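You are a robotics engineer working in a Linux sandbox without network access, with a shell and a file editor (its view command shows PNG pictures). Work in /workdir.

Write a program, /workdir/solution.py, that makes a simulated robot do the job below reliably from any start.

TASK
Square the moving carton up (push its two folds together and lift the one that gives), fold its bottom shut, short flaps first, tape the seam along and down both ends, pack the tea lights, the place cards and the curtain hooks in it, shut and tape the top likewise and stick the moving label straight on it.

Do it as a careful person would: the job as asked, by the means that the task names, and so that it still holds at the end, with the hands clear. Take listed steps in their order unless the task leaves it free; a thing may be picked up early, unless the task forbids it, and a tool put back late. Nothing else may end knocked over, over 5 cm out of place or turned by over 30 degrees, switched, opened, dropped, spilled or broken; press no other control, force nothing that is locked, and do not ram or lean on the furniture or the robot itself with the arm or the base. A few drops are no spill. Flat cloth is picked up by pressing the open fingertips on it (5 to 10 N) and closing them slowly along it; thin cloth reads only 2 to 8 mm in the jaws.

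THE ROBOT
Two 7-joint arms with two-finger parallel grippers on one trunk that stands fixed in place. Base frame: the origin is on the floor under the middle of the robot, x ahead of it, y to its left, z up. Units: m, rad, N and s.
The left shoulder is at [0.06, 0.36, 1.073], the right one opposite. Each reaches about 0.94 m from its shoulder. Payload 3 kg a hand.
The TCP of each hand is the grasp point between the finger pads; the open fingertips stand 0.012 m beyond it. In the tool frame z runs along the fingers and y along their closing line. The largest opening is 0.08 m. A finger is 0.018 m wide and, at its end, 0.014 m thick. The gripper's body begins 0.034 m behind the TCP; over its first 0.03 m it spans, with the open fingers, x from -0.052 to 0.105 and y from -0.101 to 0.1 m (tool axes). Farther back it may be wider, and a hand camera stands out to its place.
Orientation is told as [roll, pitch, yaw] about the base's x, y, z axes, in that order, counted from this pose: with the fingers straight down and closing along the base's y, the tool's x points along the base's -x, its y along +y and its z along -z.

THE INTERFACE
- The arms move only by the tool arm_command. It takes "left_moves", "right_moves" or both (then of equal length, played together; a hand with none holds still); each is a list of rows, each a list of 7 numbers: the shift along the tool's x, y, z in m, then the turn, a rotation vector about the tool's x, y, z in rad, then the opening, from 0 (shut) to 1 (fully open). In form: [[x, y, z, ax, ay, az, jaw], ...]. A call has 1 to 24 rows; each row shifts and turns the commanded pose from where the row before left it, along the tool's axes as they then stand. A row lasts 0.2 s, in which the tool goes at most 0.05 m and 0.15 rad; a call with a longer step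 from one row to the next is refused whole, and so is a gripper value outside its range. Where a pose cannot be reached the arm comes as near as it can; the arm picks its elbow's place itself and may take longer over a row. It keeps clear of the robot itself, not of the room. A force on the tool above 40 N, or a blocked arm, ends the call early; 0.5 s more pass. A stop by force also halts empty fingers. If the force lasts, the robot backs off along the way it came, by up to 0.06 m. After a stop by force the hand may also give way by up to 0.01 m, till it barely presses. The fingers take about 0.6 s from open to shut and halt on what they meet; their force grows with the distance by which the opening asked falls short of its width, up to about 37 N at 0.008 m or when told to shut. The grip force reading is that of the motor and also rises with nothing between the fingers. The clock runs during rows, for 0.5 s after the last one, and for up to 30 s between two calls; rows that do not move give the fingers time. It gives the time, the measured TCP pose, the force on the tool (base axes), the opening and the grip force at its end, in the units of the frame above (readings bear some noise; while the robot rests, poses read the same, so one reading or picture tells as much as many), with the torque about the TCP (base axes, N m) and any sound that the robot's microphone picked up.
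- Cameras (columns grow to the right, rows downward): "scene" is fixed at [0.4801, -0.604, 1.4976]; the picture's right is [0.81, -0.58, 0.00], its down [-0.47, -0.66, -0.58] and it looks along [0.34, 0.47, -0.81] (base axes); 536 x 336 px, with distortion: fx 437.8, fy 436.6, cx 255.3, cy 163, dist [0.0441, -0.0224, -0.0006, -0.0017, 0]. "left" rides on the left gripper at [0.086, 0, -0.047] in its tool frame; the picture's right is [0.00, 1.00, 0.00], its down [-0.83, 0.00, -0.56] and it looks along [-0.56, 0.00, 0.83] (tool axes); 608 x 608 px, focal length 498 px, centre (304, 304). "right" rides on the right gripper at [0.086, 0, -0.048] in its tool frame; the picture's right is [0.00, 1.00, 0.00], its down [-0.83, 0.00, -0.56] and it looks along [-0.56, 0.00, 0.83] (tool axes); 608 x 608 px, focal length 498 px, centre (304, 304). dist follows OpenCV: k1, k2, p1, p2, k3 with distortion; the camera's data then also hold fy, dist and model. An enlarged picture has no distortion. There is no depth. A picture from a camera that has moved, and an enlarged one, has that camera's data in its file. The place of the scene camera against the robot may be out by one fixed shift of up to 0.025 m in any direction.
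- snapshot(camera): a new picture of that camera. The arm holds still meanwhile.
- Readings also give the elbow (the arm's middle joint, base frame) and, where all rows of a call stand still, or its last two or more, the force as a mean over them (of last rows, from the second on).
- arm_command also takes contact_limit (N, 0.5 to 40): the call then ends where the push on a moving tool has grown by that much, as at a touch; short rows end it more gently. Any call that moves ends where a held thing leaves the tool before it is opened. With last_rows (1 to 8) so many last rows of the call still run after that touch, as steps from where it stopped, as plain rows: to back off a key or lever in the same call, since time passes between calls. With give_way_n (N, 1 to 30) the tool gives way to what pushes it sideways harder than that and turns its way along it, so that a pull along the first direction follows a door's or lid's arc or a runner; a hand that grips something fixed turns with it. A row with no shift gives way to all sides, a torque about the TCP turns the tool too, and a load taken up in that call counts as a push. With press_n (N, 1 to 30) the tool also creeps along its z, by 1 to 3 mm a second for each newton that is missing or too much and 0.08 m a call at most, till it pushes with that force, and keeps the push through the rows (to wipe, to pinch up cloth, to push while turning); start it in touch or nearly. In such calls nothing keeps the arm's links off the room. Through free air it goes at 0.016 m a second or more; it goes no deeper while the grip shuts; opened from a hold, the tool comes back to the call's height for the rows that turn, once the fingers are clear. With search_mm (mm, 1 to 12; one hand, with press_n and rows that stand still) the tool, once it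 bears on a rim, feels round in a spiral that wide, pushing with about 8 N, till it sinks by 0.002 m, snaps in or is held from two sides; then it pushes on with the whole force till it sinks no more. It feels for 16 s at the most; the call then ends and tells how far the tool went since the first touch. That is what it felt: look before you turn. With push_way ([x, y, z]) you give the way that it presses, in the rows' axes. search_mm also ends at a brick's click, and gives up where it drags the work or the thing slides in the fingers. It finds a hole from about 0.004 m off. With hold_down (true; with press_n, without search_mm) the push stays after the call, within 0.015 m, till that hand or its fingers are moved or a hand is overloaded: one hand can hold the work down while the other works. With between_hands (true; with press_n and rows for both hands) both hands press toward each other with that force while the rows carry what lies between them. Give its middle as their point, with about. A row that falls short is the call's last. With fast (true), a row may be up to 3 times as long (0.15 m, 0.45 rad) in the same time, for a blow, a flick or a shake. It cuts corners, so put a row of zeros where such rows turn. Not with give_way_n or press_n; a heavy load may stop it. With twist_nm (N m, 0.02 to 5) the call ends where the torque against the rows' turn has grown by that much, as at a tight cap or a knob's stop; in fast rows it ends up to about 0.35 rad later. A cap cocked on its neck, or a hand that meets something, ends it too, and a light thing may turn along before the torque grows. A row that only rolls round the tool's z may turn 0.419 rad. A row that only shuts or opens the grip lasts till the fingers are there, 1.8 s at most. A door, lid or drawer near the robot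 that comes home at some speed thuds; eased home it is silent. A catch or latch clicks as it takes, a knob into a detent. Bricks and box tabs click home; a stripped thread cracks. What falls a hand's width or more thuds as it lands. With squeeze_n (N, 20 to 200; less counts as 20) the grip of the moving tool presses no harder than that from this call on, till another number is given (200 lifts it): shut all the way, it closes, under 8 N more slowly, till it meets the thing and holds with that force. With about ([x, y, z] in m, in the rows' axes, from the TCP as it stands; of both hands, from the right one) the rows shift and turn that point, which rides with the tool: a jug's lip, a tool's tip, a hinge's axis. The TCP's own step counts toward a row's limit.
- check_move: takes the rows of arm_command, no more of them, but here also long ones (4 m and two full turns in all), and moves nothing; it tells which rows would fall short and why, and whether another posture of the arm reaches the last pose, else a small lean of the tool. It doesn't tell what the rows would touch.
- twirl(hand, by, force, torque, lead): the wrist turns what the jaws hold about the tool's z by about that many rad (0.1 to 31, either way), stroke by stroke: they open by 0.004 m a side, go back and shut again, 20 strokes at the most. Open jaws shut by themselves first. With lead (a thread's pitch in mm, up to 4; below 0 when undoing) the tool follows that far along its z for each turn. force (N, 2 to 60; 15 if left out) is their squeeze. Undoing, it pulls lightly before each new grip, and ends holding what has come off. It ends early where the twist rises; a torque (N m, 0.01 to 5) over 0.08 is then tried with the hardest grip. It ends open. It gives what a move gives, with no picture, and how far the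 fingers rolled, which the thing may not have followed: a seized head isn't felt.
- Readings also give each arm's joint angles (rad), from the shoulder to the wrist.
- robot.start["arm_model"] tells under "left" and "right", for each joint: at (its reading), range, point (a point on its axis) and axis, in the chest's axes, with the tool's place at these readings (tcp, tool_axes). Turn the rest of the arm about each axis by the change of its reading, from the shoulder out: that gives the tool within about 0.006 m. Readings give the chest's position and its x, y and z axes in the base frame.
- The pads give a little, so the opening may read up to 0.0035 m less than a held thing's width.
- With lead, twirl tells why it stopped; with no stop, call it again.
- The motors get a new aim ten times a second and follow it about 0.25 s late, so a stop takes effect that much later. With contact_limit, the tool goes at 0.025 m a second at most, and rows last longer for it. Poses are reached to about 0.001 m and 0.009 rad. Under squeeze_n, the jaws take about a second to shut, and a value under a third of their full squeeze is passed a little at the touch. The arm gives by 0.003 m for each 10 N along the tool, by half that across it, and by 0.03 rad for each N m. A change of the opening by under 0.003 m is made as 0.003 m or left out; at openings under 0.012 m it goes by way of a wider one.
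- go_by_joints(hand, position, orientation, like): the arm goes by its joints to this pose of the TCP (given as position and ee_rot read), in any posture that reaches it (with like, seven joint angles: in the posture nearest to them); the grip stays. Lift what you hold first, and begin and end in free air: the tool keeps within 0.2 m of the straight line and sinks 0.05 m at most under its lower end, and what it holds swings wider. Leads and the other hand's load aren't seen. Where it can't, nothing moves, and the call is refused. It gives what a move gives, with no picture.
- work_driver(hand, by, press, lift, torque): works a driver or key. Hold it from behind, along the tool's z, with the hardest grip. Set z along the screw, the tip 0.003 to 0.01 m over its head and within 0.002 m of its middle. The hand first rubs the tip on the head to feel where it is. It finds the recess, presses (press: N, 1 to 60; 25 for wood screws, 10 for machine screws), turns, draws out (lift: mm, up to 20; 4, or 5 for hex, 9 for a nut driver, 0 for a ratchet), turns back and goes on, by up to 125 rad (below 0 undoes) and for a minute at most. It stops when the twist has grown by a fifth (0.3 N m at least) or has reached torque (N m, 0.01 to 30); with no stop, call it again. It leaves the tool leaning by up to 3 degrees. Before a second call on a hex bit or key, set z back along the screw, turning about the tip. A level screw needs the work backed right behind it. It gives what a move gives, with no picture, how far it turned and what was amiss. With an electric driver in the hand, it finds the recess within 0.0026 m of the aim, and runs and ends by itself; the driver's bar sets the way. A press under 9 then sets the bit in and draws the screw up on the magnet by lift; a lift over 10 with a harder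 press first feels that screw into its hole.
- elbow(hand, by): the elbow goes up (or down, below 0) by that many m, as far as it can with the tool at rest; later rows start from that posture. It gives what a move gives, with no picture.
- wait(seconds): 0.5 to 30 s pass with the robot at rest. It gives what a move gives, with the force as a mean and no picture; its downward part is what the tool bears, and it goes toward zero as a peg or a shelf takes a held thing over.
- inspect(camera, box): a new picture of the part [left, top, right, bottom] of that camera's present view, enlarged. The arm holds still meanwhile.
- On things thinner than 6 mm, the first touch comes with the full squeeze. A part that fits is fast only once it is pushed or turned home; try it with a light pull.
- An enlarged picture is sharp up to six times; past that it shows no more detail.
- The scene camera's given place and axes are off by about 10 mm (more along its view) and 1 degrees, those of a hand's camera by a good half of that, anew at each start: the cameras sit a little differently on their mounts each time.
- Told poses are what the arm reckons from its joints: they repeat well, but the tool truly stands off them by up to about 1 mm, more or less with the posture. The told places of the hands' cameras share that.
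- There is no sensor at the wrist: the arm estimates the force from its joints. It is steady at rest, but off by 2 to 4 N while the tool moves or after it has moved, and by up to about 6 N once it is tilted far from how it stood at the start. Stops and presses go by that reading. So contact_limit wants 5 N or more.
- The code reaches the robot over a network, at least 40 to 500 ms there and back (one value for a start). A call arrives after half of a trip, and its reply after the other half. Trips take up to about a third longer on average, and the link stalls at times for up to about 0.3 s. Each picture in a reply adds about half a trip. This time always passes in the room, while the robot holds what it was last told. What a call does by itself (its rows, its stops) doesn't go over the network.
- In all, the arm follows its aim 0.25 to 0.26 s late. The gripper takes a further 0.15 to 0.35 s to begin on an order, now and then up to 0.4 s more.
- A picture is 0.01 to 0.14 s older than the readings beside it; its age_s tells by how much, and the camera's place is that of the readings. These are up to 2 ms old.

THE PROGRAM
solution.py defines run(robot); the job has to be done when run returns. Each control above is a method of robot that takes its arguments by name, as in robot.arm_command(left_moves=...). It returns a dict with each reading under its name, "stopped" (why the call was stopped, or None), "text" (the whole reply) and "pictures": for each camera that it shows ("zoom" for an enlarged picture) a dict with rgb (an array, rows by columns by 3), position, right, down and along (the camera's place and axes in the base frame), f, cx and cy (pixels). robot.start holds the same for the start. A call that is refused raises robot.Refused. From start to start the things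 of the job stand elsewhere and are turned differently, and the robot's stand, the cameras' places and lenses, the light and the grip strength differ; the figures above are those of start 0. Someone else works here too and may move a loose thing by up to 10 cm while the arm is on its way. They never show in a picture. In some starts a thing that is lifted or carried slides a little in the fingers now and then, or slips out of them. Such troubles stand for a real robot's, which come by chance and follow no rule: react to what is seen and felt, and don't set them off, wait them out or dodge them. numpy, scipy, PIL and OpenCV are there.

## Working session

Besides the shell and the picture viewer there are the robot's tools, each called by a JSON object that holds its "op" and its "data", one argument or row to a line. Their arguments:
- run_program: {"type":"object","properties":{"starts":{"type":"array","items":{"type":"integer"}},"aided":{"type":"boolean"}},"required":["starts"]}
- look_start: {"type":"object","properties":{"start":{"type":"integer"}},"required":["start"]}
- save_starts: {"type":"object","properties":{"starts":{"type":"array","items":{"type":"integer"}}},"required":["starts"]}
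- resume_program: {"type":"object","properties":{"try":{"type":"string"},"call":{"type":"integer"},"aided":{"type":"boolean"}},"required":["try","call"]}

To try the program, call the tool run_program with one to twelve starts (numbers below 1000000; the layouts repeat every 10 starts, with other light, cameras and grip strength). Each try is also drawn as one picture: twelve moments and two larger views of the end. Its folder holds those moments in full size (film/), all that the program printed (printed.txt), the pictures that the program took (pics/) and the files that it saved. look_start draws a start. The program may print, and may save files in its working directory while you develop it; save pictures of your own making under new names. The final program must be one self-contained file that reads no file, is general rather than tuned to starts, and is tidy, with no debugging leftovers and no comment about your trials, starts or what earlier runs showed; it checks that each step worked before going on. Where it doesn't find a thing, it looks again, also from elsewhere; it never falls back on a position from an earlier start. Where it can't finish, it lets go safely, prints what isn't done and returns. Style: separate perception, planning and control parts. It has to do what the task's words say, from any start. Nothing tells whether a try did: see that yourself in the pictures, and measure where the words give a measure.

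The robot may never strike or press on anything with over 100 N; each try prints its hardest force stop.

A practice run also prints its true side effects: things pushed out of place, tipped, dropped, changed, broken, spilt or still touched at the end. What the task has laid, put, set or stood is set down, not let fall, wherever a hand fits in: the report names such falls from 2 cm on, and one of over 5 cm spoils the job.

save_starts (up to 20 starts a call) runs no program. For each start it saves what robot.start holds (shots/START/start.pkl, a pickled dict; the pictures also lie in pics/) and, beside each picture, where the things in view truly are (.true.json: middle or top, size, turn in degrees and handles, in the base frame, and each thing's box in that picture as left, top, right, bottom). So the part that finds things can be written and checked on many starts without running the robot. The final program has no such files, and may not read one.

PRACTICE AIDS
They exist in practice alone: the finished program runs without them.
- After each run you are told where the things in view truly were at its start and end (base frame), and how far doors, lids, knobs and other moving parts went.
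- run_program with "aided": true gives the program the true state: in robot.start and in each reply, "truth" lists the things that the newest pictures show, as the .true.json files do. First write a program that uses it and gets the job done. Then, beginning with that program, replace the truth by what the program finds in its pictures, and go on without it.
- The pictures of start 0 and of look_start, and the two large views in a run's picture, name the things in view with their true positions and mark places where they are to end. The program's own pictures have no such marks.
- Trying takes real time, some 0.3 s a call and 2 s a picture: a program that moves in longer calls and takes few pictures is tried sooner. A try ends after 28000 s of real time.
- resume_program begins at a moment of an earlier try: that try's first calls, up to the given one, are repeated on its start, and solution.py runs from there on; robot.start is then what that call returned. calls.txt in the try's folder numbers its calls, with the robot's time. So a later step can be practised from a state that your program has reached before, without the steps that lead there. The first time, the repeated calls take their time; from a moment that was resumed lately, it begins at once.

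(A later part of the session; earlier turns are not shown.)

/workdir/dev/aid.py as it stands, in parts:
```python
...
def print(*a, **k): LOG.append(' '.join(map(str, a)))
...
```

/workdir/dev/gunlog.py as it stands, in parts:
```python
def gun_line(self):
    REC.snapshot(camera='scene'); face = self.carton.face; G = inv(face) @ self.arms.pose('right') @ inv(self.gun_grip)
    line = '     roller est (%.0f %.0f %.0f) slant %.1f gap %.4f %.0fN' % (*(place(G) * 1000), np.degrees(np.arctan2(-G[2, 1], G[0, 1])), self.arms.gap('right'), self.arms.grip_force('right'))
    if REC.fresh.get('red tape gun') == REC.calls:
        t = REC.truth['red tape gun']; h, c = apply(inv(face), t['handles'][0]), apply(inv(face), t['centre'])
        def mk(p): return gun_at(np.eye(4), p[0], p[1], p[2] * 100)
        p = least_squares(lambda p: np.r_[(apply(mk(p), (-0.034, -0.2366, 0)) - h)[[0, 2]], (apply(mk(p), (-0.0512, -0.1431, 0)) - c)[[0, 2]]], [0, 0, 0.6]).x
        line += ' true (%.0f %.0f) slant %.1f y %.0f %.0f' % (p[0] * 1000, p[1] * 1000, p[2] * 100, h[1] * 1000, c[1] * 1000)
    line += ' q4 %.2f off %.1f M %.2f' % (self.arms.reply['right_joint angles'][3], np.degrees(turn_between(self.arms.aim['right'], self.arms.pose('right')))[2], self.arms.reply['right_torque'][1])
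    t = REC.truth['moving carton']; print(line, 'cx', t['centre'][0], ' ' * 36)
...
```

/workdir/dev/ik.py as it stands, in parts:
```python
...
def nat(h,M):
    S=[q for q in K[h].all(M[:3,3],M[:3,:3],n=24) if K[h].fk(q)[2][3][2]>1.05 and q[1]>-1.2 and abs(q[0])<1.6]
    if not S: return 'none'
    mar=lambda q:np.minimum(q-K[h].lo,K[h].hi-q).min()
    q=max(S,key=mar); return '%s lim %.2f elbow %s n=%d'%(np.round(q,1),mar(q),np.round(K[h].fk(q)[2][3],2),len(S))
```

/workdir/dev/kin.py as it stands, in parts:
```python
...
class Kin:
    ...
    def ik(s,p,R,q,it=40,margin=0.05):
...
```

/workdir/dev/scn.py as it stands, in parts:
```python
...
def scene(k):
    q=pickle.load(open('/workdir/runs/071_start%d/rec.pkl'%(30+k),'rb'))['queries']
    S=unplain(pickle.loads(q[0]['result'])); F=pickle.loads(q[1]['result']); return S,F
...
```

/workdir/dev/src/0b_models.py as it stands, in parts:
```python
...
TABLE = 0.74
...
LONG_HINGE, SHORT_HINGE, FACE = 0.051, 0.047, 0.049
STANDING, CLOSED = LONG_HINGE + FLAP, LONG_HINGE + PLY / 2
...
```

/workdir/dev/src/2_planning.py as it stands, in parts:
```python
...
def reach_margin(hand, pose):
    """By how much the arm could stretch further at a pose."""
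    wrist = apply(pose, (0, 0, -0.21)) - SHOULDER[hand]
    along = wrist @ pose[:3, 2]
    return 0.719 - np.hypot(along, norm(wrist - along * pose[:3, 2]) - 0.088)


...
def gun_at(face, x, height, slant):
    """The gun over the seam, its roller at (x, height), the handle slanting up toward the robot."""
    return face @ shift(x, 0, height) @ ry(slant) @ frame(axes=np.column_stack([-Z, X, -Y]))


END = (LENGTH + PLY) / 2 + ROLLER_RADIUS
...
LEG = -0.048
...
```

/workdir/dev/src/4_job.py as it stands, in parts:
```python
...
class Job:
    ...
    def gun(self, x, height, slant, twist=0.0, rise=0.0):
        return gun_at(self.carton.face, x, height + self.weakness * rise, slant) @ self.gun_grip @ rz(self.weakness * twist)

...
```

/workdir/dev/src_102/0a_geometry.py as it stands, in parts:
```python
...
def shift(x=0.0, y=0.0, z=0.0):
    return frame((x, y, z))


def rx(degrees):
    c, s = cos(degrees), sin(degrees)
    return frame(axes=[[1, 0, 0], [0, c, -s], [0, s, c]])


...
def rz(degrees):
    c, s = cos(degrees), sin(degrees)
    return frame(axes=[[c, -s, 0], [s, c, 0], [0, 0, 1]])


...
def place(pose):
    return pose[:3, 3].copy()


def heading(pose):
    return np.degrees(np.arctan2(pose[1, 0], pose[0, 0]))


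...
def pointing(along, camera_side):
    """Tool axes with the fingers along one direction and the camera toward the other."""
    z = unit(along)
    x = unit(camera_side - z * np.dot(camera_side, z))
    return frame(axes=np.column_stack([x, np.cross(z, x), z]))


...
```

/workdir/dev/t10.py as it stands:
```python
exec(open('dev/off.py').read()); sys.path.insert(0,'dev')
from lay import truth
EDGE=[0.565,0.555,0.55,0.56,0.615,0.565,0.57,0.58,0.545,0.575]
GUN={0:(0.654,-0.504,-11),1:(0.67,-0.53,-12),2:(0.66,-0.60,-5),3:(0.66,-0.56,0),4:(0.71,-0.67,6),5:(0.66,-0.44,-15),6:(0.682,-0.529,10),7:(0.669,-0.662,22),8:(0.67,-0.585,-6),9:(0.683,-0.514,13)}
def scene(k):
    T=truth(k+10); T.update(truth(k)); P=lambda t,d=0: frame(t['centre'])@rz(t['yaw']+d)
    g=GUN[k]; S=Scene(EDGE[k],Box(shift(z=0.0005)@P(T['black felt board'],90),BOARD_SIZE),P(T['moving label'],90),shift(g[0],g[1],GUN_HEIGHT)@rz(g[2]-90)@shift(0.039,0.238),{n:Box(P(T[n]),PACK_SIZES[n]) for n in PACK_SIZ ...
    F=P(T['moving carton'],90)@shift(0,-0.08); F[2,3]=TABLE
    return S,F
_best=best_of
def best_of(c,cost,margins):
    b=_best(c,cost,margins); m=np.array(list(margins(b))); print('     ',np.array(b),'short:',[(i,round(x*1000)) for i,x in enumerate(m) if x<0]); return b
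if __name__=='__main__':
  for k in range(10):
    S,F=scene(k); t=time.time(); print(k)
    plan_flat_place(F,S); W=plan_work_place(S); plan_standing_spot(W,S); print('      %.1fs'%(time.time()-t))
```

```bash
cd /workdir; for r in 090_start79 091_start79 093_start50; do echo == $r; grep 'roller\|snap\|Could\|held' runs/${r}/log.txt | sed 's/roller est//; s/  */ /g' | cut -c1-170 | head -22; done; cat dev/aid.py | head -120
```

```text
== 090_start79
 (123 1 -2) slant 86.5 gap 0.0218 true (124 1) slant 86.3 carton [ 0.66 -0.141 0.871] 175.0
 (122 1 -3) slant 86.0 gap 0.0218 true (123 -0) slant 85.8 carton [ 0.659 -0.142 0.872] 175.0
d 0.012 heard: snap F[ 0. -2. -5.] | x121 F5.4,-4.6 g22.2 | x120 F4.1,-5.5 g22.2 rip | x120 F3.9,-5.6 g22.2 rip | x119 F5.5,-5.3 g22.2 rip | x119 F4.4,-4.6 g22.2 
 (119 1 -4) slant 85.8 gap 0.0222 true (121 -2) slant 85.2 carton [ 0.659 -0.142 0.872] 175.0
d 0.015 heard: snap F[ 0. -2. -5.] | x118 F7.3,-5.4 g22.2 | x117 F5.7,-5.7 g22.2 rip | x117 F3.5,-5.0 g22.2 rip | x116 F4.3,-6.1 g22.2 rip | x116 F4.9,-7.0 g22.2 
 (116 2 -6) slant 85.5 gap 0.0222 true (123 -4) slant 83.3 carton [ 0.659 -0.142 0.872] 175.0
== 091_start79
 held gun p1 s0.71 [-0. -2. -0.2] 0.2 true [ 0. -2.2 0.4] 0.4
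 (119 -1 -50) slant 85.9 gap 0.0222 true (122 -50) slant 85.0 c [ 0.66 -0.141] 175.0 F[ 5 -1 -7] rip
 (116 -1 -26) slant 85.9 gap 0.0222 true (121 -27) slant 84.4 c [ 0.659 -0.142] 175.0 F[ 5 -1 -7] rip
 (114 -1 -1) slant 85.9 gap 0.0222 true (121 -2) slant 83.8 c [ 0.659 -0.142] 175.0 F[ 6 -1 -6] rip
 (85 1 14) slant 87.6 gap 0.0218 true (83 13) slant 88.2 c [ 0.66 -0.141] 175.0 F[0 0 5] rip, rip
 (43 1 14) slant 87.8 gap 0.0218 true (42 14) slant 88.1 c [ 0.66 -0.141] 175.0 F[ 0 0 -3] rip, rip
 (21 -0 14) slant 79.7 gap 0.0218 true (21 14) slant 80.0 c [ 0.66 -0.141] 175.0 F[2 0 1] rip
 (-18 1 14) slant 59.5 gap 0.0218 true (-18 14) slant 59.6 c [ 0.66 -0.141] 175.0 F[2 0 2] riprip
 (-70 -0 14) slant 34.7 gap 0.0218 true (-69 14) slant 34.5 c [ 0.66 -0.141] 175.0 F[ 0 -1 1] rip, riprip
 (-100 -1 13) slant 25.0 gap 0.0218 true (-99 13) slant 25.0 c [ 0.66 -0.141] 175.0 F[ 0 -1 3] rip, rip
 (-134 -1 -1) slant 27.4 gap 0.0218 true (-134 -2) slant 27.6 c [ 0.66 -0.141] 175.0 F[ 2 -1 -5] 
 (-129 0 -7) slant 25.0 gap 0.0218 true (-129 -6) slant 25.2 c [ 0.66 -0.141] 175.0 F[ 0 0 -4] 
 (-127 1 -9) slant 25.8 gap 0.0218 true (-127 -10) slant 26.3 c [ 0.66 -0.141] 175.0 F[-4 0 -5] rip
 (-125 1 -34) slant 26.0 gap 0.0218 true (-126 -35) slant 26.9 c [ 0.661 -0.14 ] 175.0 F[-5 0 -4] rip
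 (-124 -2 -51) slant 25.8 gap 0.0222 true (-124 -52) slant 26.3 c [ 0.661 -0.14 ] 175.0 F[-6 1 -3] rip
 #199 finish_tape:1764 l F[ 2 1 13] e[2 0 8] r LIM4 q[-0.5 -0.9 0.3 2.9 1.7 1.6 0.1] snap
Could not lay the tape gun aside: the right hand fell short by 0.011 m and 1 degrees
== 093_start50
 held gun p1 s0.72 [-0. -0.4 -1.7] -0.1 true [-0. 0.5 0. ] -0.0
 (117 0 -48) slant 85.9 gap 0.0224 true (122 -49) slant 84.6 c [ 0.662 -0.142] 175.0 F[ 5 -3 -2] rip
 (116 0 -24) slant 86.0 gap 0.0224 true (122 -26) slant 84.0 c [ 0.662 -0.143] 175.0 F[ 5 -2 -2] rip
 (114 0 0) slant 85.9 gap 0.0224 true (123 -2) slant 83.3 c [ 0.662 -0.143] 175.0 F[ 4 -2 -3] rip
 (45 1 14) slant 84.0 gap 0.0218 true (45 13) slant 83.9 c [ 0.662 -0.143] 175.0 F[ 3 -2 9] rip, rip, rip
 (-3 0 14) slant 79.6 gap 0.0218 true (-2 14) slant 79.2 c [ 0.662 -0.143] 175.0 F[ 2 -1 10] rip, rip
 (-55 1 14) slant 79.8 gap 0.0218 true (-53 13) slant 79.4 c [ 0.662 -0.143] 175.0 F[ 1 -2 7] rip, rip
 (-106 1 13) slant 67.3 gap 0.0218 true (-105 13) slant 67.3 c [ 0.662 -0.142] 175.0 F[ 0 -4 6] rip, riprip
 (-131 1 -6) slant 34.4 gap 0.0218 true (-130 -6) slant 34.1 c [ 0.662 -0.142] 175.0 F[ 1 -2 -2] 
 (-118 1 -35) slant 29.0 gap 0.0234 true (-128 -48) slant 34.1 c [ 0.663 -0.142] 175.0 F[-4 0 -1] rip, rip
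 (-118 1 -48) slant 29.0 gap 0.0234 true (-128 -62) slant 34.1 c [ 0.663 -0.142] 175.0 F[-4 -2 0] 
 #179 finish_tape:1775 l F[-2 4 19] e[ 1 0 13] r LIM4 q[-0.3 -0.8 0.2 2.9 1.6 1.5 0.2] snap
import base64, traceback, builtins, sys, time
LOG = []
def print(*a, **k): LOG.append(' '.join(map(str, a)))
REC = None
def short(M): return '(%.3f %.3f %.3f|%.0f)' % (*place(M), heading(M))
def tpose(t, d=0): return frame(t['centre']) @ rz(t['yaw'] + d)
def near_yaw(M, guess): return M if guess is None or M[:3, 0] @ guess[:3, 0] > 0 else M @ rz(180)
def err(a, b, per=360): return '(%.0f %.0f %.1f)' % (*((place(a) - place(b))[:2] * 1000), wrap(heading(a) - heading(b), per))
def true_flat():
    F = tpose(REC.truth['moving carton'], 90) @ shift(0, -0.08); F[2, 3] = TABLE; return F
def true_gun():
    t = REC.truth['red tape gun']
    return frame(t['handles'][0]) @ rz(t['yaw'] - 90) @ shift(0.034, 0.2366)
def true_carton(guess):
    T = REC.truth; t = T['moving carton']; z = t['centre'][2]; bottom_up = z > 0.84
    recent = max(('left wall', 'right wall', 'back wall'), key=lambda k: REC.fresh.get(k, -1))
    th = T[recent]['now'] if recent != 'back wall' else 180 - T[recent]['now']
    if bottom_up:
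        F = rz(t['yaw'] + 180); c = np.array(t['centre']) - WIDTH / 2 * apply(F, (cos(th), sin(th), 0))
    else:
        F = rz(wrap(t['yaw'], 180)); c = np.array(t['centre']) - WIDTH / 2 * apply(F, (cos(180 - th), sin(180 - th), 0)); th = 180 - th
    c[2] = TABLE + (STANDING if bottom_up else CLOSED)
    C = Carton(near_yaw(frame(c) @ F, guess.pose), th, guess.upper, guess.lower); up = {}
    for k, f in T.items():
        if k.endswith('bottom flap' if bottom_up else 'top flap') and REC.fresh[k] >= REC.calls - 2:
            up[min(FLAPS, key=lambda i: norm(place(C.wall(i)[0])[:2] - f['pivot'][:2]))] = f['now']
    return C.folded(up), up
def plain(x):
    if isinstance(x, (Box, Carton, Scene)): return (type(x).__name__, {k: plain(v) for k, v in x.__dict__.items()})
    if isinstance(x, dict): return {k: plain(v) for k, v in x.items()}
    return x
def unplain(x):
    if isinstance(x, tuple) and len(x) == 2 and isinstance(x[0], str): return globals()[x[0]](**{k: unplain(v) for k, v in x[1].items()})
    if isinstance(x, dict): return {k: unplain(v) for k, v in x.items()}
    return x
def told(kind, views, guess, result, **more):
    REC.queries.append(dict(kind=kind, views=[v.index for v in views], guess=pickle.dumps(plain(guess)), result=pickle.dumps(plain(result)), **more))
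SHARE = [0]; DEPTH = [0]
_require = require
def require(views, name, shape, others, least):
    SHARE[0] = support(views, shape, others); _require(views, name, shape, others, least)
def pics(views): return 'p' + ','.join(str(v.index) for v in views)
def truth_of(name):
    key = {'flat carton': 'moving carton', 'tape gun': 'red tape gun', 'label': 'moving label'}.get(name, name)
    if key not in REC.truth or REC.fresh[key] < REC.calls - 2: return None
    return true_flat() if name == 'flat carton' else true_gun() if name == 'tape gun' else tpose(REC.truth[key], 90 * (name == 'label'))
_find = find
def find(views, name, guess, reach, turn, *a, **k):
    if DEPTH[0]: return _find(views, name, guess, reach, turn, *a, **k)
    T = truth_of(name); R = None
    try:
        R = _find(views, name, guess, reach, turn, *a, **k); return R
    except NotSeen:
        if name in LENIENT and reach < 0.02: return guess
        raise
    finally:
        told('find', views, guess, T, name=name, found=R, reach=reach, turn=turn, scale=views[0].rgb.shape[0] / 608)
        print('  %s %s r%.2f s%.2f' % (name, pics(views), reach, SHARE[0]), 'NOTSEEN' if R is None else 'moved ' + err(R, guess, 180), '' if T is None else 'err ' + err(guess if R is None else R, T, 180))
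_find_all = find_all
def find_all(views):
    DEPTH[0] += 1
    try: m, S, F = _find_all(views)
    finally: DEPTH[0] -= 1
    told('scene', views, None, S)
    if 'moving label' in REC.truth: print('  scene', 'edge %.3f' % S.table_edge, 'flat', err(F, true_flat()), 'gun', err(S.gun, true_gun()), 'label', err(S.label, tpose(REC.truth['moving label'], 90)), *(err(b.pose, tpose(REC.truth[n]), 180) for n, b in S.packs.items()))
    return m, S, F
_find_carton = find_carton
def find_carton(views, guess):
    C = None
    try: C = _find_carton(views, guess); return C
    finally:
        line = '  carton %s s%.2f ' % (pics(views), SHARE[0]) + ('NOTSEEN' if C is None else '%s moved %s c%.0f %s' % (short(C.pose), err(C.pose, guess.pose), C.corner, np.round(C.upper).astype(int)))
        T, seen = true_carton(guess) if 'moving carton' in REC.truth else (None, {}); told('carton', views, guess, T, seen=seen, found=plain(C))
        if T is not None:
            c = C or guess; line += ' err %s c%+.0f %s tilt %s' % (err(c.pose, T.pose), c.corner - T.corner, [int(c.upper[i] - seen[i]) if i in seen else '' for i in FLAPS], REC.truth['moving carton']['tilt'])
        print(line)
_find_held_gun = find_held_gun
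def find_held_gun(views, hand, grip):
    G = None; T = None; guess = hand @ inv(grip)
    try: G = _find_held_gun(views, hand, grip); return G
    finally:
        f = lambda G: 'NOTSEEN' if G is None else '%s %.1f' % (np.round(place(inv(guess) @ G) * 1000, 1), np.degrees(turn_between(guess, G))[0])
        if 'red tape gun' in REC.truth:
            t = REC.truth['red tape gun']; mk = lambda p: guess @ shift(-0.034, -0.188 + p[1], p[2]) @ rx(p[0] * 1000) @ shift(0.034, 0.188)
            T = mk(least_squares(lambda p: np.r_[apply(mk(p), (-0.034, -0.2366, 0)) - t['handles'][0], apply(mk(p), (-0.0512, -0.1431, 0)) - t['centre']], np.zeros(3)).x)
        told('held', views, guess, T, found=G); print('  held gun %s s%.2f' % (pics(views), SHARE[0]), f(G), '' if T is None else 'true ' + f(T))
_look = Job.look
def look(self, *hands, **k):
    views = _look(self, *hands, **k)
    for i, v in enumerate(views): v.index = len(REC.log) - len(views) + i
    return views
Job.look = look
_move = Arms.move
QLO, QHI = np.array([[-2.86234, 2.86234], [-1.72788, 1.72788], [-2.86234, 2.86234], [0.10472, 3.03687], [-2.86234, 2.86234], [-0.57596, 3.12414], [-3.64774, 2.07694]]).T
def move(self, *a, **k):
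    f = sys._getframe(1); inner = f.f_code.co_name
    while f.f_code.co_name in ('together', 'grip', 'move', 'lower'): f = f.f_back
    n = len(self.heard); r = None
    try: r = _move(self, *a, **k); return r
    finally:
        line = ' TOUCH' if r else ''
        for h in HANDS:
            F = self.force(h); e = (place(self.pose(h)) - place(self.aim[h])) * 1000
            if norm(F) > 6.5 or norm(e) > 3.5: line += ' %s F%s e%s' % (h[0], np.round(F).astype(int), np.round(e).astype(int))
            q = np.array(self.reply[h + '_joint angles']); m = np.minimum(q - QLO, QHI - q)
            if (h in k or h in (k.get('jaws') or ()) or len(a) == 2) and (m.min() < 0.12 or f.f_code.co_name == 'open_and_stand'): line += ' %s%s q%s' % (h[0], ' LIM%d' % (m.argmin() + 1) if m.min() < 0.12 else '', str(np.round(q, 1)).replace('  ', ' '))
            if inner == 'grip' and k['jaws'].get(h) == 0: line += ' gap %.4f' % self.gap(h)
        if f.f_code.co_name in SNAP:
            REC.snapshot(camera='scene'); t = REC.truth['moving carton']
            line += ' | p%d c%s y%.0f t%.0f w%s' % (len(REC.log), np.round(t['centre'], 3), t['yaw'], t['tilt'], [round(REC.truth[k]['now']) for k in ('left wall', 'right wall') if REC.fresh.get(k) == REC.calls])
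        if line or self.heard[n:]: print('   #%d %s:%d' % (REC.calls + CALL0, f.f_code.co_name, f.f_lineno), line, ' '.join(sorted(set(self.heard[n:].replace('heard:', ' ').replace(',', ' ').split()))))
Arms.move = move
_init = Trouble.__init__
def init(self, *a):
    _init(self, *a); f = sys._getframe(1); st = []
    while f and f.f_code.co_name not in ('persist', 'run'): st.append('%s:%d' % (f.f_code.co_name, f.f_lineno)); f = f.f_back
    if not isinstance(self, NotSeen): print('   !! #%d' % (REC.calls + CALL0), str(a[0])[:150], [s for s in st if not s.startswith(('move', 'together', 'ensure'))][:3], *(np.round(JOB.arms.reply[h + '_joint angles'], 1) for h in HANDS))
Trouble.__init__ = init
STATE_KEYS = ('mount', 'scene', 'flat', 'carton', 'work', 'standing_spot', 'packed', 'gun_home', 'gun_aside', 'gun_grip', 'taken')
LENIENT = ()
```

```bash
cd /workdir; grep -n 'carton p\|held\|Could\|^[0-9]* *step\|==' runs/104_start78/log.txt | cut -c1-200 | head -20; echo; for r in 091_start79 093_start50; do grep 'carton p' runs/$r/log.txt | cut -c1-200 | head -4; done; echo; for d in runs/096_*; do echo $d; grep -A3 'held gun' $d/log.txt | grep 'held\|carton p' | cut -c1-170; done
```

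```text
1:== 8 tape the bottom (call 217, 516 s)
7:  held gun p1 s0.69 [  0.   -1.3 -17.9] -5.7 true [  0.   -0.7 -20.4] -6.1
8:  carton p2 s0.65 (0.648 -0.225 0.871|-2) moved (0 -2 -0.3) c88 [86 86 45 49] err (-1 -2 0.1) c-0 [-2, -2, -7, 0] tilt 90
21:  carton p7 s0.65 (0.648 -0.223 0.871|-2) moved (-0 1 0.2) c88 [90 90 90 90] err (0 -1 0.3) c-0 [0, 0, 0, 0] tilt 90
38:Could not tape the bottom: the tape did not part

  carton p2 s0.50 (0.659 -0.225 0.871|-5) moved (1 -1 -1.4) c92 [86 86 49 50] err (2 -1 -1.3) c+0 [-2, -2, -3, 0] tilt 90
  carton p8 s0.51 (0.657 -0.222 0.871|-5) moved (-2 3 0.2) c93 [90 90 90 90] err (1 1 -0.1) c+1 [0, 0, 0, 0] tilt 90
  carton p18 s0.37 (0.659 -0.223 0.871|-5) moved (2 -1 -0.1) c93 [90 90 90 90] err (2 -1 -0.2) c+1 [0, 0, 0, 0] tilt 90
  carton p2 s0.56 (0.660 -0.226 0.871|-5) moved (1 -2 0.3) c92 [86 86 47 48] err (3 -2 -0.1) c+0 [-2, -2, -5, -2] tilt 90
  carton p7 s0.55 (0.661 -0.223 0.871|-6) moved (0 3 -0.8) c92 [90 90 90 90] err (3 1 -0.9) c-0 [0, 0, 0, 0] tilt 90
  carton p14 s0.34 NOTSEEN err (2 0 -0.9) c-0 [0, 0, 0, 0] tilt 90
  carton p15 s0.39 (0.659 -0.221 0.871|-6) moved (-2 2 -0.3) c93 [90 90 90 90] err (-0 2 -1.2) c+1 [0, 0, 0, 0] tilt 90

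runs/096_start53
  held gun p38 s0.77 [ 0.   0.4 -1.8] -0.1 true [-0.  -0.2 -1.8] 0.0
  carton p39 s0.61 (0.659 -0.225 0.871|-5) moved (-0 -3 0.1) c92 [86 86 45 48] err (1 -2 -0.2) c+0 [-2, -2, -7, -1] tilt 90
  held gun p87 s0.76 [-0.  -0.7 -0.2] 0.0 true [-0.  -0.2 -1.6] -0.2
  carton p88 s0.70 (0.664 -0.225 0.793|-3) moved (0 -0 0.0) c88 [86 86 52 50] err (2 1 -0.1) c-0 [-2, -2, 0, 0] tilt 90
runs/096_start82
  held gun p38 s0.38 NOTSEEN true [ -0.   -6.3 -24.2] -0.3
  carton p39,40 s0.25 NOTSEEN err (36 -142 -2.6) c+1 [-1, -1, 0, -2] tilt 57
runs/096_start84
  held gun p38 s0.75 [ 0.   0.3 -0.4] 0.2 true [ 0.   0.5 -0.8] 0.1
  carton p39 s0.64 (0.670 -0.286 0.871|-3) moved (1 -1 -0.5) c92 [86 86 45 50] err (2 -0 -0.9) c+0 [-2, -2, -7, 0] tilt 90
  held gun p90 s0.75 [0.  0.9 0.1] 0.3 true [ 0.   1.1 -0.9] 0.1
  carton p91 s0.66 (0.669 -0.283 0.793|-2) moved (0 0 0.0) c88 [86 86 49 50] err (0 1 0.1) c-0 [-2, -2, -2, 0] tilt 90
runs/096_start85
  held gun p42 s0.75 [ 0.  -2.2 -1. ] -0.0 true [ 0.  -1.6 -0.8] 0.1
  carton p43 s0.67 (0.658 -0.224 0.871|-6) moved (1 -1 -0.8) c92 [86 86 47 49] err (1 -1 -0.6) c+0 [-2, -2, -6, 0] tilt 90
  held gun p97 s0.77 [ 0.  -1.9 -0.9] 0.1 true [ 0.  -1.9 -0.4] 0.3
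  carton p98 s0.71 (0.660 -0.223 0.793|-4) moved (1 0 0.0) c87 [86 86 54 50] err (-0 1 -0.1) c-1 [-2, -2, 2, 0] tilt 90
runs/096_start88
  held gun p38 s0.75 [ 0.  -2.1 -0.1] -0.2 true [ 0.  -1.1 -0.4] 0.1
  carton p39 s0.63 (0.649 -0.224 0.871|-2) moved (0 -2 -0.2) c90 [86 86 46 49] err (2 -3 -0.2) c+0 [-1, -1, -6, 0] tilt 90
  held gun p87 s0.75 [ 0.  -1.9  1.6] 0.3 true [ 0.  -1.4 -0.1] 0.2
  carton p88 s0.73 (0.660 -0.226 0.793|-2) moved (0 -0 -0.1) c90 [86 86 53 49] err (1 -0 -0.6) c-1 [-1, -1, 3, 0] tilt 90
runs/096_start89
  held gun p38 s0.75 [0.  0.7 0.4] 0.1 true [ 0.   0.6 -0.3] -0.3
  carton p39 s0.56 (0.657 -0.227 0.871|-5) moved (1 -2 0.1) c90 [86 86 45 48] err (-0 -0 -0.5) c-0 [-1, -1, -5, -1] tilt 90
  held gun p87 s0.74 [ 0.   0.  -1.1] -0.2 true [ 0.   0.4 -0.1] -0.1
  carton p88 s0.69 (0.670 -0.222 0.793|-5) moved (0 0 0.1) c90 [86 86 55 49] err (0 1 0.1) c+0 [-1, -1, 3, 0] tilt 90
runs/096_start96
  held gun p40 s0.73 [-0.  -0.6  2.2] 0.5 true [-0.  -1.2  1.6] 0.5
  carton p41 s0.59 (0.659 -0.227 0.871|-4) moved (-0 -3 -0.1) c90 [86 86 45 50] err (1 -2 -0.2) c+0 [-1, -1, -6, 0] tilt 90
  held gun p100 s0.73 [0. 0. 1.] 0.2 true [ 0.  -1.   0.1] 0.2
  carton p101 s0.60 (0.668 -0.223 0.793|-4) moved (0 -1 -0.0) c90 [86 86 54 50] err (0 0 -0.3) c+0 [-1, -1, 3, 0] tilt 90
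runs/096_start97
  held gun p38 s0.77 [ 0.  -1.   1.7] 0.3 true [ 0.  -0.5  0.8] 0.4
  carton p39 s0.64 (0.638 -0.267 0.871|-4) moved (1 -2 -0.1) c89 [86 86 46 48] err (0 -2 0.0) c-0 [-1, -1, -5, 0] tilt 90
  held gun p87 s0.75 [ 0.  -1.  -0.7] -0.1 true [-0.  -0.3 -0.8] 0.2
  carton p88 s0.73 (0.639 -0.265 0.793|-5) moved (-0 0 -0.1) c90 [86 86 55 49] err (-1 -1 0.1) c-0 [-1, -1, 3, 0] tilt 90
```

```bash
cd /workdir; cat dev/ik.py; cat dev/t40.py; cat dev/build.py; cat dev/ed.py; diff dev/src_102/2_planning.py dev/src/2_planning.py
```

```text
import math
exec(open('/workdir/dev/t10.py').read().split("_best=")[0]); exec(open('/workdir/dev/kin.py').read())
_s=pickle.load(open('/workdir/shots/0/start.pkl','rb')); K={h:Kin(_s['arm_model'][h],np.array([0,0,1.073])) for h in HANDS}
def nat(h,M):
    S=[q for q in K[h].all(M[:3,3],M[:3,:3],n=24) if K[h].fk(q)[2][3][2]>1.05 and q[1]>-1.2 and abs(q[0])<1.6]
    if not S: return 'none'
    mar=lambda q:np.minimum(q-K[h].lo,K[h].hi-q).min()
    q=max(S,key=mar); return '%s lim %.2f elbow %s n=%d'%(np.round(q,1),mar(q),np.round(K[h].fk(q)[2][3],2),len(S))
exec(open('dev/scn.py').read())
for k in range(10):
    S,F=scene(k); old=S.table_edge
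    for edge in (old, 0.605 if k==4 else 0.556):
        S.table_edge=edge
        G=plan_flat_place(F,S); W=plan_work_place(S); P=plan_standing_spot(W,S)
        g=flat_grip(G,0.394)
        s=lambda M:'(%.3f %.3f|%3.0f)'%(*place(M)[:2],heading(M))
        print(k,'edge %.3f'%edge,'flat',s(F),'->',s(G),'hands in %.3f %.3f'%(g['left'][0,3]-edge,g['right'][0,3]-edge),'m %.3f'%min(flat_margins(G,S)),'work',s(W),'spot',s(P))
"""build.py [final=1] [from=RUN:STEP] [last=N] [call=N] [extra=file] [snap=func] -> solution.py"""
import sys,glob,pickle,base64
o=dict(a.split('=') for a in sys.argv[1:])
src=''.join(open(f).read().rstrip('\n')+'\n\n\n' for f in sorted(glob.glob('/workdir/dev/src/*.py'))).rstrip('\n')+'\n'
if 'final' not in o:
    state,first,call0='',0,0
    if 'from' in o:
        run,first=o['from'].split(':'); first=int(first); d=sorted(glob.glob('/workdir/runs/%s*'%run))[-1]
        call0,st=pickle.load(open(d+'/rec.pkl','rb'))['states'][first]; state=base64.b64encode(st).decode(); print('resume',d.split('/')[-1],'call',call0)
    call0=int(o.get('call',call0))
    src+='SNAP=%r\n'%o.get('snap','').split(',')+'FIRST,LAST,CALL0=%d,%d,%d\nSTATE=%r\n'%(first,int(o.get('last',99)),call0,state)+open('/workdir/dev/rec.py').read()+open('/workdir/dev/aid.py').read()
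    for f in filter(None,o.get('extra','').split(',')): src+=open(f).read()
open('/workdir/solution.py','w').write(src); exec(compile(src,'solution.py','exec'),{'__name__':'__main__'})
def sub(path, *pairs):
    path='/workdir/dev/src/'+path if '/' not in path else path
    s=open(path).read()
    for a,b in pairs:
        assert s.count(a)==1,(a,s.count(a)); s=s.replace(a,b)
    open(path,'w').write(s)
def cut(path, a, b, new):
    path='/workdir/dev/src/'+path if '/' not in path else path
    s=open(path).read(); i=s.index(a); j=s.index(b,i) if b else len(s)
    open(path,'w').write(s[:i]+new+s[j:])
279,282c279,290
< # To turn the gun over, the hands pass it between them as it hangs in front of the table.
< PLATE_GRIP = shift(*GRIP_SPOT) @ shift(y=-0.014) @ pointing(Z, Y)
< END_GRIP = shift(*GRIP_SPOT) @ shift(y=-0.09) @ pointing(Y, -Z)
< HANDOVER = shift(0.43, -0.1, 1.16) @ rz(25) @ pointing(-Z, -Y)
---
> # Grips on the tail of a gun that lies upside down.
> TAIL_GRIPS = [shift(GRIP_SPOT[0], HANDLE[1][0] + 0.018) @ pointing(Z, side * Y) for side in (1, -1)]
> HANGING = 0.33
> 
> 
> def laying_over(gun, grip):
>     """The way of a hand from which the gun hangs by its tail: it swings through and comes to lie on its other side."""
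>     def tail(ahead, height, lean):
>         return gun @ shift(0, ahead, height) @ frame(place(grip)) @ rx(lean) @ frame(axes=grip[:3, :3]) @ ry(180)
> 
>     swing = [tail(0.08, HANGING, 0), tail(0.08, HANGING, -35), tail(0.2, HANGING, 35)]
>     return swing, [tail(0.2 * (1 - cos(share)), HANGING * sin(share), 35 * sin(share)) for share in span(90, 0, 10)]
302a311
> # The gun pries weak jaws open, which calls for two more figures: a twist of the hand against it, and a rise.
304,311c313,325
< TAPE_START = [(END - 0.014, LEG, UPRIGHT)]
< TAPE_FAR_END = [(END - 0.016, LEG / 2, UPRIGHT)], [(END - 0.018, 0, UPRIGHT)]
< TAPE_FAR_EDGE = (END - 0.022, TOP - 0.005, UPRIGHT), (END - 0.04, TOP - 0.008, UPRIGHT), (0.045, TOP - 0.008, 84)
< TAPE_SEAM = [(-0.005, TOP - 0.008, 80)], [(-0.055, TOP - 0.008, 80)], [(-0.108, TOP - 0.008, 68)]
< TAPE_NEAR_EDGE = (-END - 0.004, TOP - 0.012, 52), (-END - 0.004, -0.008, 34)
< TAPE_NEAR_END = (-END + 0.011, -0.008, LOW), (-END + 0.011, -0.03, LOW)
< TAPE_STOP = [(-END + 0.011, -0.045, LOW)]
< TAPE_PARTING = (-END - 0.012, LEG, 35), (-END - 0.028, LEG + 0.01, 40), (-END - 0.028, 0.08, 40)
---
> TAPE_START = (END - 0.014, LEG, UPRIGHT), (END - 0.014, LEG, UPRIGHT, 10, 0.003), (END - 0.014, LEG, UPRIGHT, 20, 0.006), (END - 0.014, LEG, UPRIGHT, 24, 0.007)
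> TAPE_FAR_END = [(END - 0.016, LEG / 2, UPRIGHT, 28, 0.008)], [(END - 0.018, 0, UPRIGHT, 32, 0.008)]
> TAPE_FAR_EDGE = ((END - 0.018, 0, UPRIGHT), (END - 0.022, TOP - 0.005, UPRIGHT, 0, 0.005),
>                  (END - 0.04, TOP - 0.008, UPRIGHT, 0, 0.005), (0.045, TOP - 0.008, 84, 0, 0.002))
> TAPE_SEAM = [(-0.005, TOP - 0.008, 82, 0, 0.002)], [(-0.055, TOP - 0.008, 82, 0, 0.002)], [(-0.11, TOP - 0.008, 80, 0, 0.002)]
> TAPE_NEAR_EDGE = (-END - 0.004, TOP - 0.006, 70, 0, 0.002), (-END - 0.004, TOP - 0.012, 52), (-END - 0.004, -0.008, 34)
> TAPE_NEAR_END = (-END + 0.011, -0.008, LOW), (-END + 0.011, -0.008, LOW, -10), (-END + 0.012, -0.03, LOW, -13)
> TAPE_STOP = [(-END + 0.013, -0.045, LOW, -15)]
> TAPE_PARTING = (-END + 0.011, -0.045, LOW), (-END - 0.012, LEG, 35), (-END - 0.028, LEG + 0.01, 40), (-END - 0.028, 0.08, 40)
> 
> 
> def weakness(grip_force):
>     return np.interp(grip_force, (20, 36), (1, 0))
```

```bash
cd /workdir; export OMP_NUM_THREADS=1 OPENBLAS_NUM_THREADS=1; cat > dev/t51.py <<'E'
exec(open('dev/ik.py').read())
exec(open('dev/scn.py').read())
for lean in (12,0):
    G=shift(-0.034,-0.185)@rx(lean)@pointing(-Z,-Y)
    print('lean',lean)
    for wx,wy,wh in ((0.64,-0.225,-2),(0.67,-0.286,-3)):
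      for h in (STANDING,CLOSED):
        face=shift(wx,wy,TABLE+h+FACE)@rz(wh)
        for st in ((END+0.012,LEG,80,0),(END-0.014,LEG,78,22),(-END+0.011,-0.008,28,0),(-END+0.011,-0.035,22,-15),(-END-0.02,LEG,40,0)):
            M=gun_at(face,*st[:3])@G@rz(st[3])
            print(' ',wx,'%.2f'%h,np.round(st,3),nat('right',M))
for k in range(10):
    S,F=scene(k); S.table_edge=0.605 if k==4 else 0.556
    print(k,[ '%.3f'%reach_margin('right',S.gun@shift(-0.034,-0.185)@rx(l)@pointing(-Z,-Y)) for l in (12,0)], np.round(place(S.gun),2), round(heading(S.gun)))
E
timeout 550 python3 dev/t51.py
```

```text
lean 12
  0.64 0.13 [ 0.137 -0.048 80.     0.   ] [-0.1  0.7  0.   1.4  1.4  1.5  0.9] lim 1.07 elbow [ 0.32 -0.38  1.27] n=17
  0.64 0.13 [ 0.111 -0.048 78.    22.   ] [ 0.2  0.6 -0.4  1.6  1.5  1.6  1.1] lim 0.94 elbow [ 0.3  -0.34  1.29] n=16
  0.64 0.13 [-0.114 -0.008 28.     0.   ] [-0.3 -0.4  0.1  3.   1.6  1.5 -0.5] lim 0.07 elbow [ 0.01 -0.34  1.4 ] n=14
  0.64 0.13 [ -0.114  -0.035  22.    -15.   ] [-0.1 -0.3 -0.1  3.   1.6  1.5 -1. ] lim 0.06 elbow [ 0.06 -0.37  1.4 ] n=15
  0.64 0.13 [-0.145 -0.048 40.     0.   ] [-0.3 -0.4  0.1  3.   1.5  1.5 -0.3] lim 0.08 elbow [ 0.02 -0.34  1.4 ] n=13
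  0.64 0.05 [ 0.137 -0.048 80.     0.   ] [-0.1  0.8  0.   1.4  1.4  1.4  0.8] lim 0.95 elbow [ 0.34 -0.39  1.24] n=16
  0.64 0.05 [ 0.111 -0.048 78.    22.   ] [ 0.1  0.7 -0.2  1.6  1.5  1.5  1. ] lim 1.04 elbow [ 0.32 -0.36  1.27] n=16
  0.64 0.05 [-0.114 -0.008 28.     0.   ] [ 0.1 -0.1 -0.3  2.9  1.6  1.4 -0.8] lim 0.12 elbow [ 0.11 -0.38  1.39] n=13
  0.64 0.05 [ -0.114  -0.035  22.    -15.   ] [-0.3  0.1  0.1  2.9  1.6  1.5 -1.3] lim 0.15 elbow [ 0.17 -0.39  1.38] n=12
  0.64 0.05 [-0.145 -0.048 40.     0.   ] [-0.2 -0.1  0.1  2.9  1.6  1.4 -0.6] lim 0.13 elbow [ 0.12 -0.37  1.39] n=13
  0.67 0.13 [ 0.137 -0.048 80.     0.   ] [-0.2  0.8 -0.   1.2  1.4  1.6  0.9] lim 0.94 elbow [ 0.34 -0.41  1.24] n=17
  0.67 0.13 [ 0.111 -0.048 78.    22.   ] [ 0.1  0.7 -0.4  1.4  1.6  1.7  1.2] lim 0.89 elbow [ 0.32 -0.37  1.26] n=16
  0.67 0.13 [-0.114 -0.008 28.     0.   ] [-0.3 -0.3 -0.   2.8  1.4  1.5 -0.5] lim 0.20 elbow [ 0.05 -0.36  1.4 ] n=13
  0.67 0.13 [ -0.114  -0.035  22.    -15.   ] [-0.3 -0.1 -0.   2.9  1.4  1.5 -1. ] lim 0.18 elbow [ 0.09 -0.37  1.4 ] n=14
  0.67 0.13 [-0.145 -0.048 40.     0.   ] [-0.4 -0.3  0.   2.8  1.4  1.5 -0.3] lim 0.20 elbow [ 0.06 -0.36  1.4 ] n=14
  0.67 0.05 [ 0.137 -0.048 80.     0.   ] [-0.2  0.9 -0.   1.2  1.4  1.5  0.8] lim 0.83 elbow [ 0.35 -0.41  1.2 ] n=16
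  0.67 0.05 [ 0.111 -0.048 78.    22.   ] [-0.2  0.8  0.   1.4  1.3  1.5  1.1] lim 0.95 elbow [ 0.34 -0.42  1.24] n=16
  0.67 0.05 [-0.114 -0.008 28.     0.   ] [ 0.8  0.  -1.1  2.8  1.4  1.5 -0.8] lim 0.24 elbow [ 0.14 -0.38  1.39] n=12
  0.67 0.05 [ -0.114  -0.035  22.    -15.   ] [ 0.8  0.4 -1.1  2.8  1.6  1.8 -1.3] lim 0.26 elbow [ 0.22 -0.31  1.35] n=12
  0.67 0.05 [-0.145 -0.048 40.     0.   ] [ 0.8  0.1 -1.1  2.8  1.4  1.5 -0.6] lim 0.25 elbow [ 0.15 -0.37  1.39] n=14
lean 0
  0.64 0.13 [ 0.137 -0.048 80.     0.   ] [-0.1  0.7 -0.   1.4  1.5  1.6  0.8] lim 0.98 elbow [ 0.33 -0.39  1.25] n=17
  0.64 0.13 [ 0.111 -0.048 78.    22.   ] [-0.   0.6 -0.1  1.6  1.6  1.7  1.1] lim 0.98 elbow [ 0.32 -0.38  1.28] n=16
  0.64 0.13 [-0.114 -0.008 28.     0.   ] [-0.3 -0.2  0.1  2.8  1.4  1.7 -0.6] lim 0.20 elbow [ 0.08 -0.36  1.4 ] n=13
  0.64 0.13 [ -0.114  -0.035  22.    -15.   ] [-0.3 -0.1  0.1  2.8  1.4  1.6 -1.1] lim 0.19 elbow [ 0.12 -0.37  1.39] n=14
  0.64 0.13 [-0.145 -0.048 40.     0.   ] [-0.3 -0.2  0.1  2.8  1.4  1.7 -0.4] lim 0.19 elbow [ 0.09 -0.36  1.4 ] n=13
  0.64 0.05 [ 0.137 -0.048 80.     0.   ] [-0.1  0.9  0.   1.4  1.5  1.6  0.7] lim 0.85 elbow [ 0.35 -0.4   1.21] n=16
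  0.64 0.05 [ 0.111 -0.048 78.    22.   ] [-0.1  0.8  0.   1.5  1.5  1.6  1. ] lim 0.95 elbow [ 0.34 -0.4   1.24] n=17
  0.64 0.05 [-0.114 -0.008 28.     0.   ] [ 0.8  0.2 -1.   2.8  1.5  1.8 -0.8] lim 0.26 elbow [ 0.18 -0.34  1.38] n=12
  0.64 0.05 [ -0.114  -0.035  22.    -15.   ] [ 0.9  0.5 -1.1  2.7  1.6  2.  -1.3] lim 0.29 elbow [ 0.23 -0.25  1.33] n=12
  0.64 0.05 [-0.145 -0.048 40.     0.   ] [ 0.8  0.2 -1.   2.8  1.5  1.8 -0.7] lim 0.27 elbow [ 0.19 -0.33  1.37] n=13
  0.67 0.13 [ 0.137 -0.048 80.     0.   ] [-0.2  0.9 -0.   1.2  1.5  1.7  0.9] lim 0.85 elbow [ 0.35 -0.42  1.21] n=17
  0.67 0.13 [ 0.111 -0.048 78.    22.   ] [-0.1  0.8 -0.1  1.4  1.6  1.8  1.2] lim 0.91 elbow [ 0.33 -0.4   1.24] n=17
  0.67 0.13 [-0.114 -0.008 28.     0.   ] [-0.4 -0.1 -0.   2.7  1.3  1.7 -0.6] lim 0.33 elbow [ 0.11 -0.38  1.4 ] n=13
  0.67 0.13 [ -0.114  -0.035  22.    -15.   ] [ 1.   0.1 -1.4  2.7  1.3  1.8 -1.1] lim 0.33 elbow [ 0.16 -0.35  1.38] n=14
  0.67 0.13 [-0.145 -0.048 40.     0.   ] [-0.4 -0.1 -0.   2.7  1.3  1.7 -0.4] lim 0.32 elbow [ 0.12 -0.38  1.39] n=14
  0.67 0.05 [ 0.137 -0.048 80.     0.   ] [-0.2  1.  -0.   1.1  1.5  1.7  0.8] lim 0.72 elbow [ 0.37 -0.42  1.17] n=16
  0.67 0.05 [ 0.111 -0.048 78.    22.   ] [-0.2  0.9  0.   1.3  1.5  1.7  1.1] lim 0.84 elbow [ 0.35 -0.43  1.21] n=17
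  0.67 0.05 [-0.114 -0.008 28.     0.   ] [ 0.8  0.4 -1.1  2.6  1.4  2.  -0.8] lim 0.39 elbow [ 0.22 -0.31  1.35] n=13
  0.67 0.05 [ -0.114  -0.035  22.    -15.   ] [ 0.7  0.6 -1.   2.6  1.5  2.1 -1.3] lim 0.42 elbow [ 0.26 -0.28  1.32] n=13
  0.67 0.05 [-0.145 -0.048 40.     0.   ] [ 0.8  0.5 -1.2  2.6  1.5  2.1 -0.7] lim 0.40 elbow [ 0.24 -0.28  1.33] n=13
0 ['0.172', '0.135'] [ 0.88 -0.59  0.77] -101
1 ['0.155', '0.119'] [ 0.86 -0.67  0.77] -118
2 ['0.100', '0.066'] [ 0.92 -0.69  0.77] -90
3 ['0.171', '0.135'] [ 0.87 -0.63  0.77] -96
4 ['0.065', '0.033'] [ 0.95 -0.68  0.77] -83
5 ['0.187', '0.152'] [ 0.86 -0.55  0.77] -114
6 ['0.139', '0.105'] [ 0.92 -0.53  0.77] -80
7 ['0.107', '0.081'] [ 0.9  -0.61  0.77] -68
8 ['0.132', '0.096'] [ 0.9  -0.65  0.77] -96
9 ['0.142', '0.108'] [ 0.92 -0.5   0.77] -77
```

```bash
cd /workdir; for d in runs/096_* runs/097*; do echo $d $(grep 'draw_gun' $d/log.txt | sed 's/.*#\([0-9]*\) .*\(rip\|snap\)$/\1\2/; s/^ *#\([0-9]*\) draw.*/\1-/' | tr '\n' ' '); done; grep -m12 draw_gun runs/096_start53/log.txt | cut -c1-150; cat dev/rec.py; sed -n 120,200p dev/aid.py
```

```text
runs/096_start53 152rip 153rip 154rip 155rip 161rip 162rip 164rip 166- 167rip 168- 357rip 358rip 359rip 360rip 366rip 367rip 369rip 371- 372rip 373snap
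runs/096_start82
runs/096_start84 152rip 153rip 154rip 155rip 161rip 162rip 164rip 166- 167rip 168- 372rip 373rip 374rip 375rip 381rip 382rip 384rip 386- 387rip 388rip
runs/096_start85 168rip 169rip 170rip 171rip 177rip 178rip 180rip 182- 183rip 184- 402rip 403rip 404rip 405rip 411rip 412rip 414rip 416- 417rip 418rip
runs/096_start88 152rip 153rip 154rip 155rip 161rip 162rip 164rip 166- 167rip 168- 358rip 359rip 360rip 361rip 367rip 368rip 370rip 372- 373rip 374snap
runs/096_start89 152rip 153rip 154rip 155rip 161rip 162rip 164rip 166- 167rip 168rip 358rip 359rip 360rip 361rip 367rip 368rip 370rip 372- 373rip 374snap
runs/096_start96 161rip 162rip 163rip 164rip 170rip 171rip 173rip 175- 176rip 177rip 395rip 396rip 397rip 398rip 404rip 405rip 407rip 409- 410rip 411rip
runs/096_start97 152rip 153rip 154rip 155rip 161rip 162rip 164rip 166- 167rip 168rip 358rip 359rip 360rip 361rip 367rip 368rip 370rip 372- 373rip 374snap
runs/097_start82 180rip 181rip 182rip 183rip 189rip 190rip 192rip 194- 195rip 196-
   #152 draw_gun:1761  l F[-3  0 12] e[ 0 -1  8] r F[ 7 -2 -5] e[2 0 2] rip
   #153 draw_gun:1761  l F[-4 -1 11] e[-1 -1  8] r F[ 6  0 -5] e[2 0 2] rip
   #154 draw_gun:1761  l F[-2 -1 12] e[ 0 -1  8] r F[ 6 -2 -4] e[2 0 2] rip
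   #155 draw_gun:1761  l F[-1 -1 12] e[ 0 -1  7] r F[ 3 -2  7] e[0 1 6] rip
   #161 draw_gun:1761  l F[-4  0 22] e[ 0 -1 13] r F[ 3 -1  8] e[1 1 6] rip
   #162 draw_gun:1761  l F[-4 -1 22] e[ 0 -1 13] r F[ 4 -2  4] e[1 1 6] rip
   #164 draw_gun:1761  l F[-4 -1 22] e[ 0 -1 13] r F[ 2 -1  6] e[1 1 5] rip
   #166 draw_gun:1761  l F[-5  0 23] e[ 0 -1 13] r LIM4 q[-0.3 -0.5 0.2 3.  1.7 1.4 -0.3] 
   #167 draw_gun:1761  l F[-4 -1 23] e[ 0 -1 13] r F[-3 -1 -3] e[-2  3  3] r LIM4 q[-0.3 -0.3 0.2 2.9 1.7 1.4 -0.5] rip
   #168 draw_gun:1761  l F[-4 -1 23] e[ 0 -1 13] r F[-4 -1 -2] e[-1  3  2] r LIM4 q[-0.3 -0.3 0.2 2.9 1.7 1.4 -0.6] 
   #357 draw_gun:1761  l F[ 1 -1 11] e[0 0 7] r F[ 7 -2 -4] e[ 2 -1  2] rip
   #358 draw_gun:1761  l F[-1  1 12] e[0 0 7] r F[ 5 -2 -5] e[2 0 2] rip
import pickle
np.set_printoptions(precision=3, suppress=True, linewidth=170)
class Recorder:
    """dev only: logs pictures' places and the truth"""
    def __init__(s, robot):
        s._r = robot; s.start = robot.start; s.Refused = robot.Refused; s.truth = {}; s.log = []; s.calls = 0; s.tag = ''; s.fresh = {}
        s.note(robot.start); s.last = robot.start
    def note(s, r):
        for t in r.get('truth') or []:
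            s.truth[t['name'].replace('moving carton ', '')] = t; s.fresh[t['name'].replace('moving carton ', '')] = s.calls
    def __getattr__(s, name):
        f = getattr(s._r, name)
        def call(**kw):
            r = f(**kw); s.calls += 1; s.note(r)
            if 'left_position' in r: s.last = r
            if name == 'snapshot':
                p = r['pictures'][kw['camera']]
                s.log.append(dict(call=s.calls, tag=s.tag, camera=kw['camera'], position=np.array(p['position']), truth=r.get('truth'), reply={k: v for k, v in s.last.items() if k not in ('pictures', 'truth', 'text', 'arm_model')}))
            return r
        return call
    def save(s, **more):
        pickle.dump(dict(log=s.log, **more), open('rec.pkl', 'wb'))
LENIENT = ()
def finale(job): pass
def run(robot):
    global REC, JOB
    REC = Recorder(robot); REC.queries = []; JOB = job = Job(REC); states = {}; ok = True
    if STATE:
        st = pickle.loads(base64.b64decode(STATE)); job.arms.posture = st.pop('posture'); aim = st.pop('aim'); job.arms.aim = {h: aim[h] if apart(aim[h], job.arms.aim[h])[0] < 0.02 else job.arms.aim[h] for h in HANDS}; job.arms.jaw = st.pop('jaw'); REC.truth = {**st.pop('truth'), **REC.truth}; REC.fresh = {k: -9 for k in REC.truth}
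        for k, v in st.items(): setattr(job, k, unplain(v))
    def keep(i): states[i] = (REC.calls + CALL0, pickle.dumps(dict({k: plain(getattr(job, k)) for k in STATE_KEYS}, posture=job.arms.posture, aim=job.arms.aim, jaw=job.arms.jaw, truth=REC.truth)))
    try:
        for i, (name, step) in list(enumerate(job.steps()))[FIRST:LAST]:
            if i > FIRST: job.arms.wait(0.5)
            keep(i); REC.tag = name; print('== %d %s (call %d, %.0f s)' % (i, name, REC.calls + CALL0, job.arms.reply['time']))
            ok = job.persist(name, step)
            if not ok: job.give_up(); break
        if ok: job.arms.wait(0.5); keep(min(LAST, 22)); REC.tag = 'finale'; finale(job)
    except Exception as e:
        ok = False; print('CRASH', repr(e), [(f.name, f.lineno) for f in traceback.extract_tb(e.__traceback__)][1:][-4:])
    REC.save(mount=job.mount, states=states, queries=REC.queries); open('log.txt', 'w').write('\n'.join(LOG) + '\n')
    builtins.print('OK' if ok else 'FAILED', *[l[:90] for l in LOG if l.startswith(('Could', 'CRASH', 'The'))][:5], sep=' | ')
```

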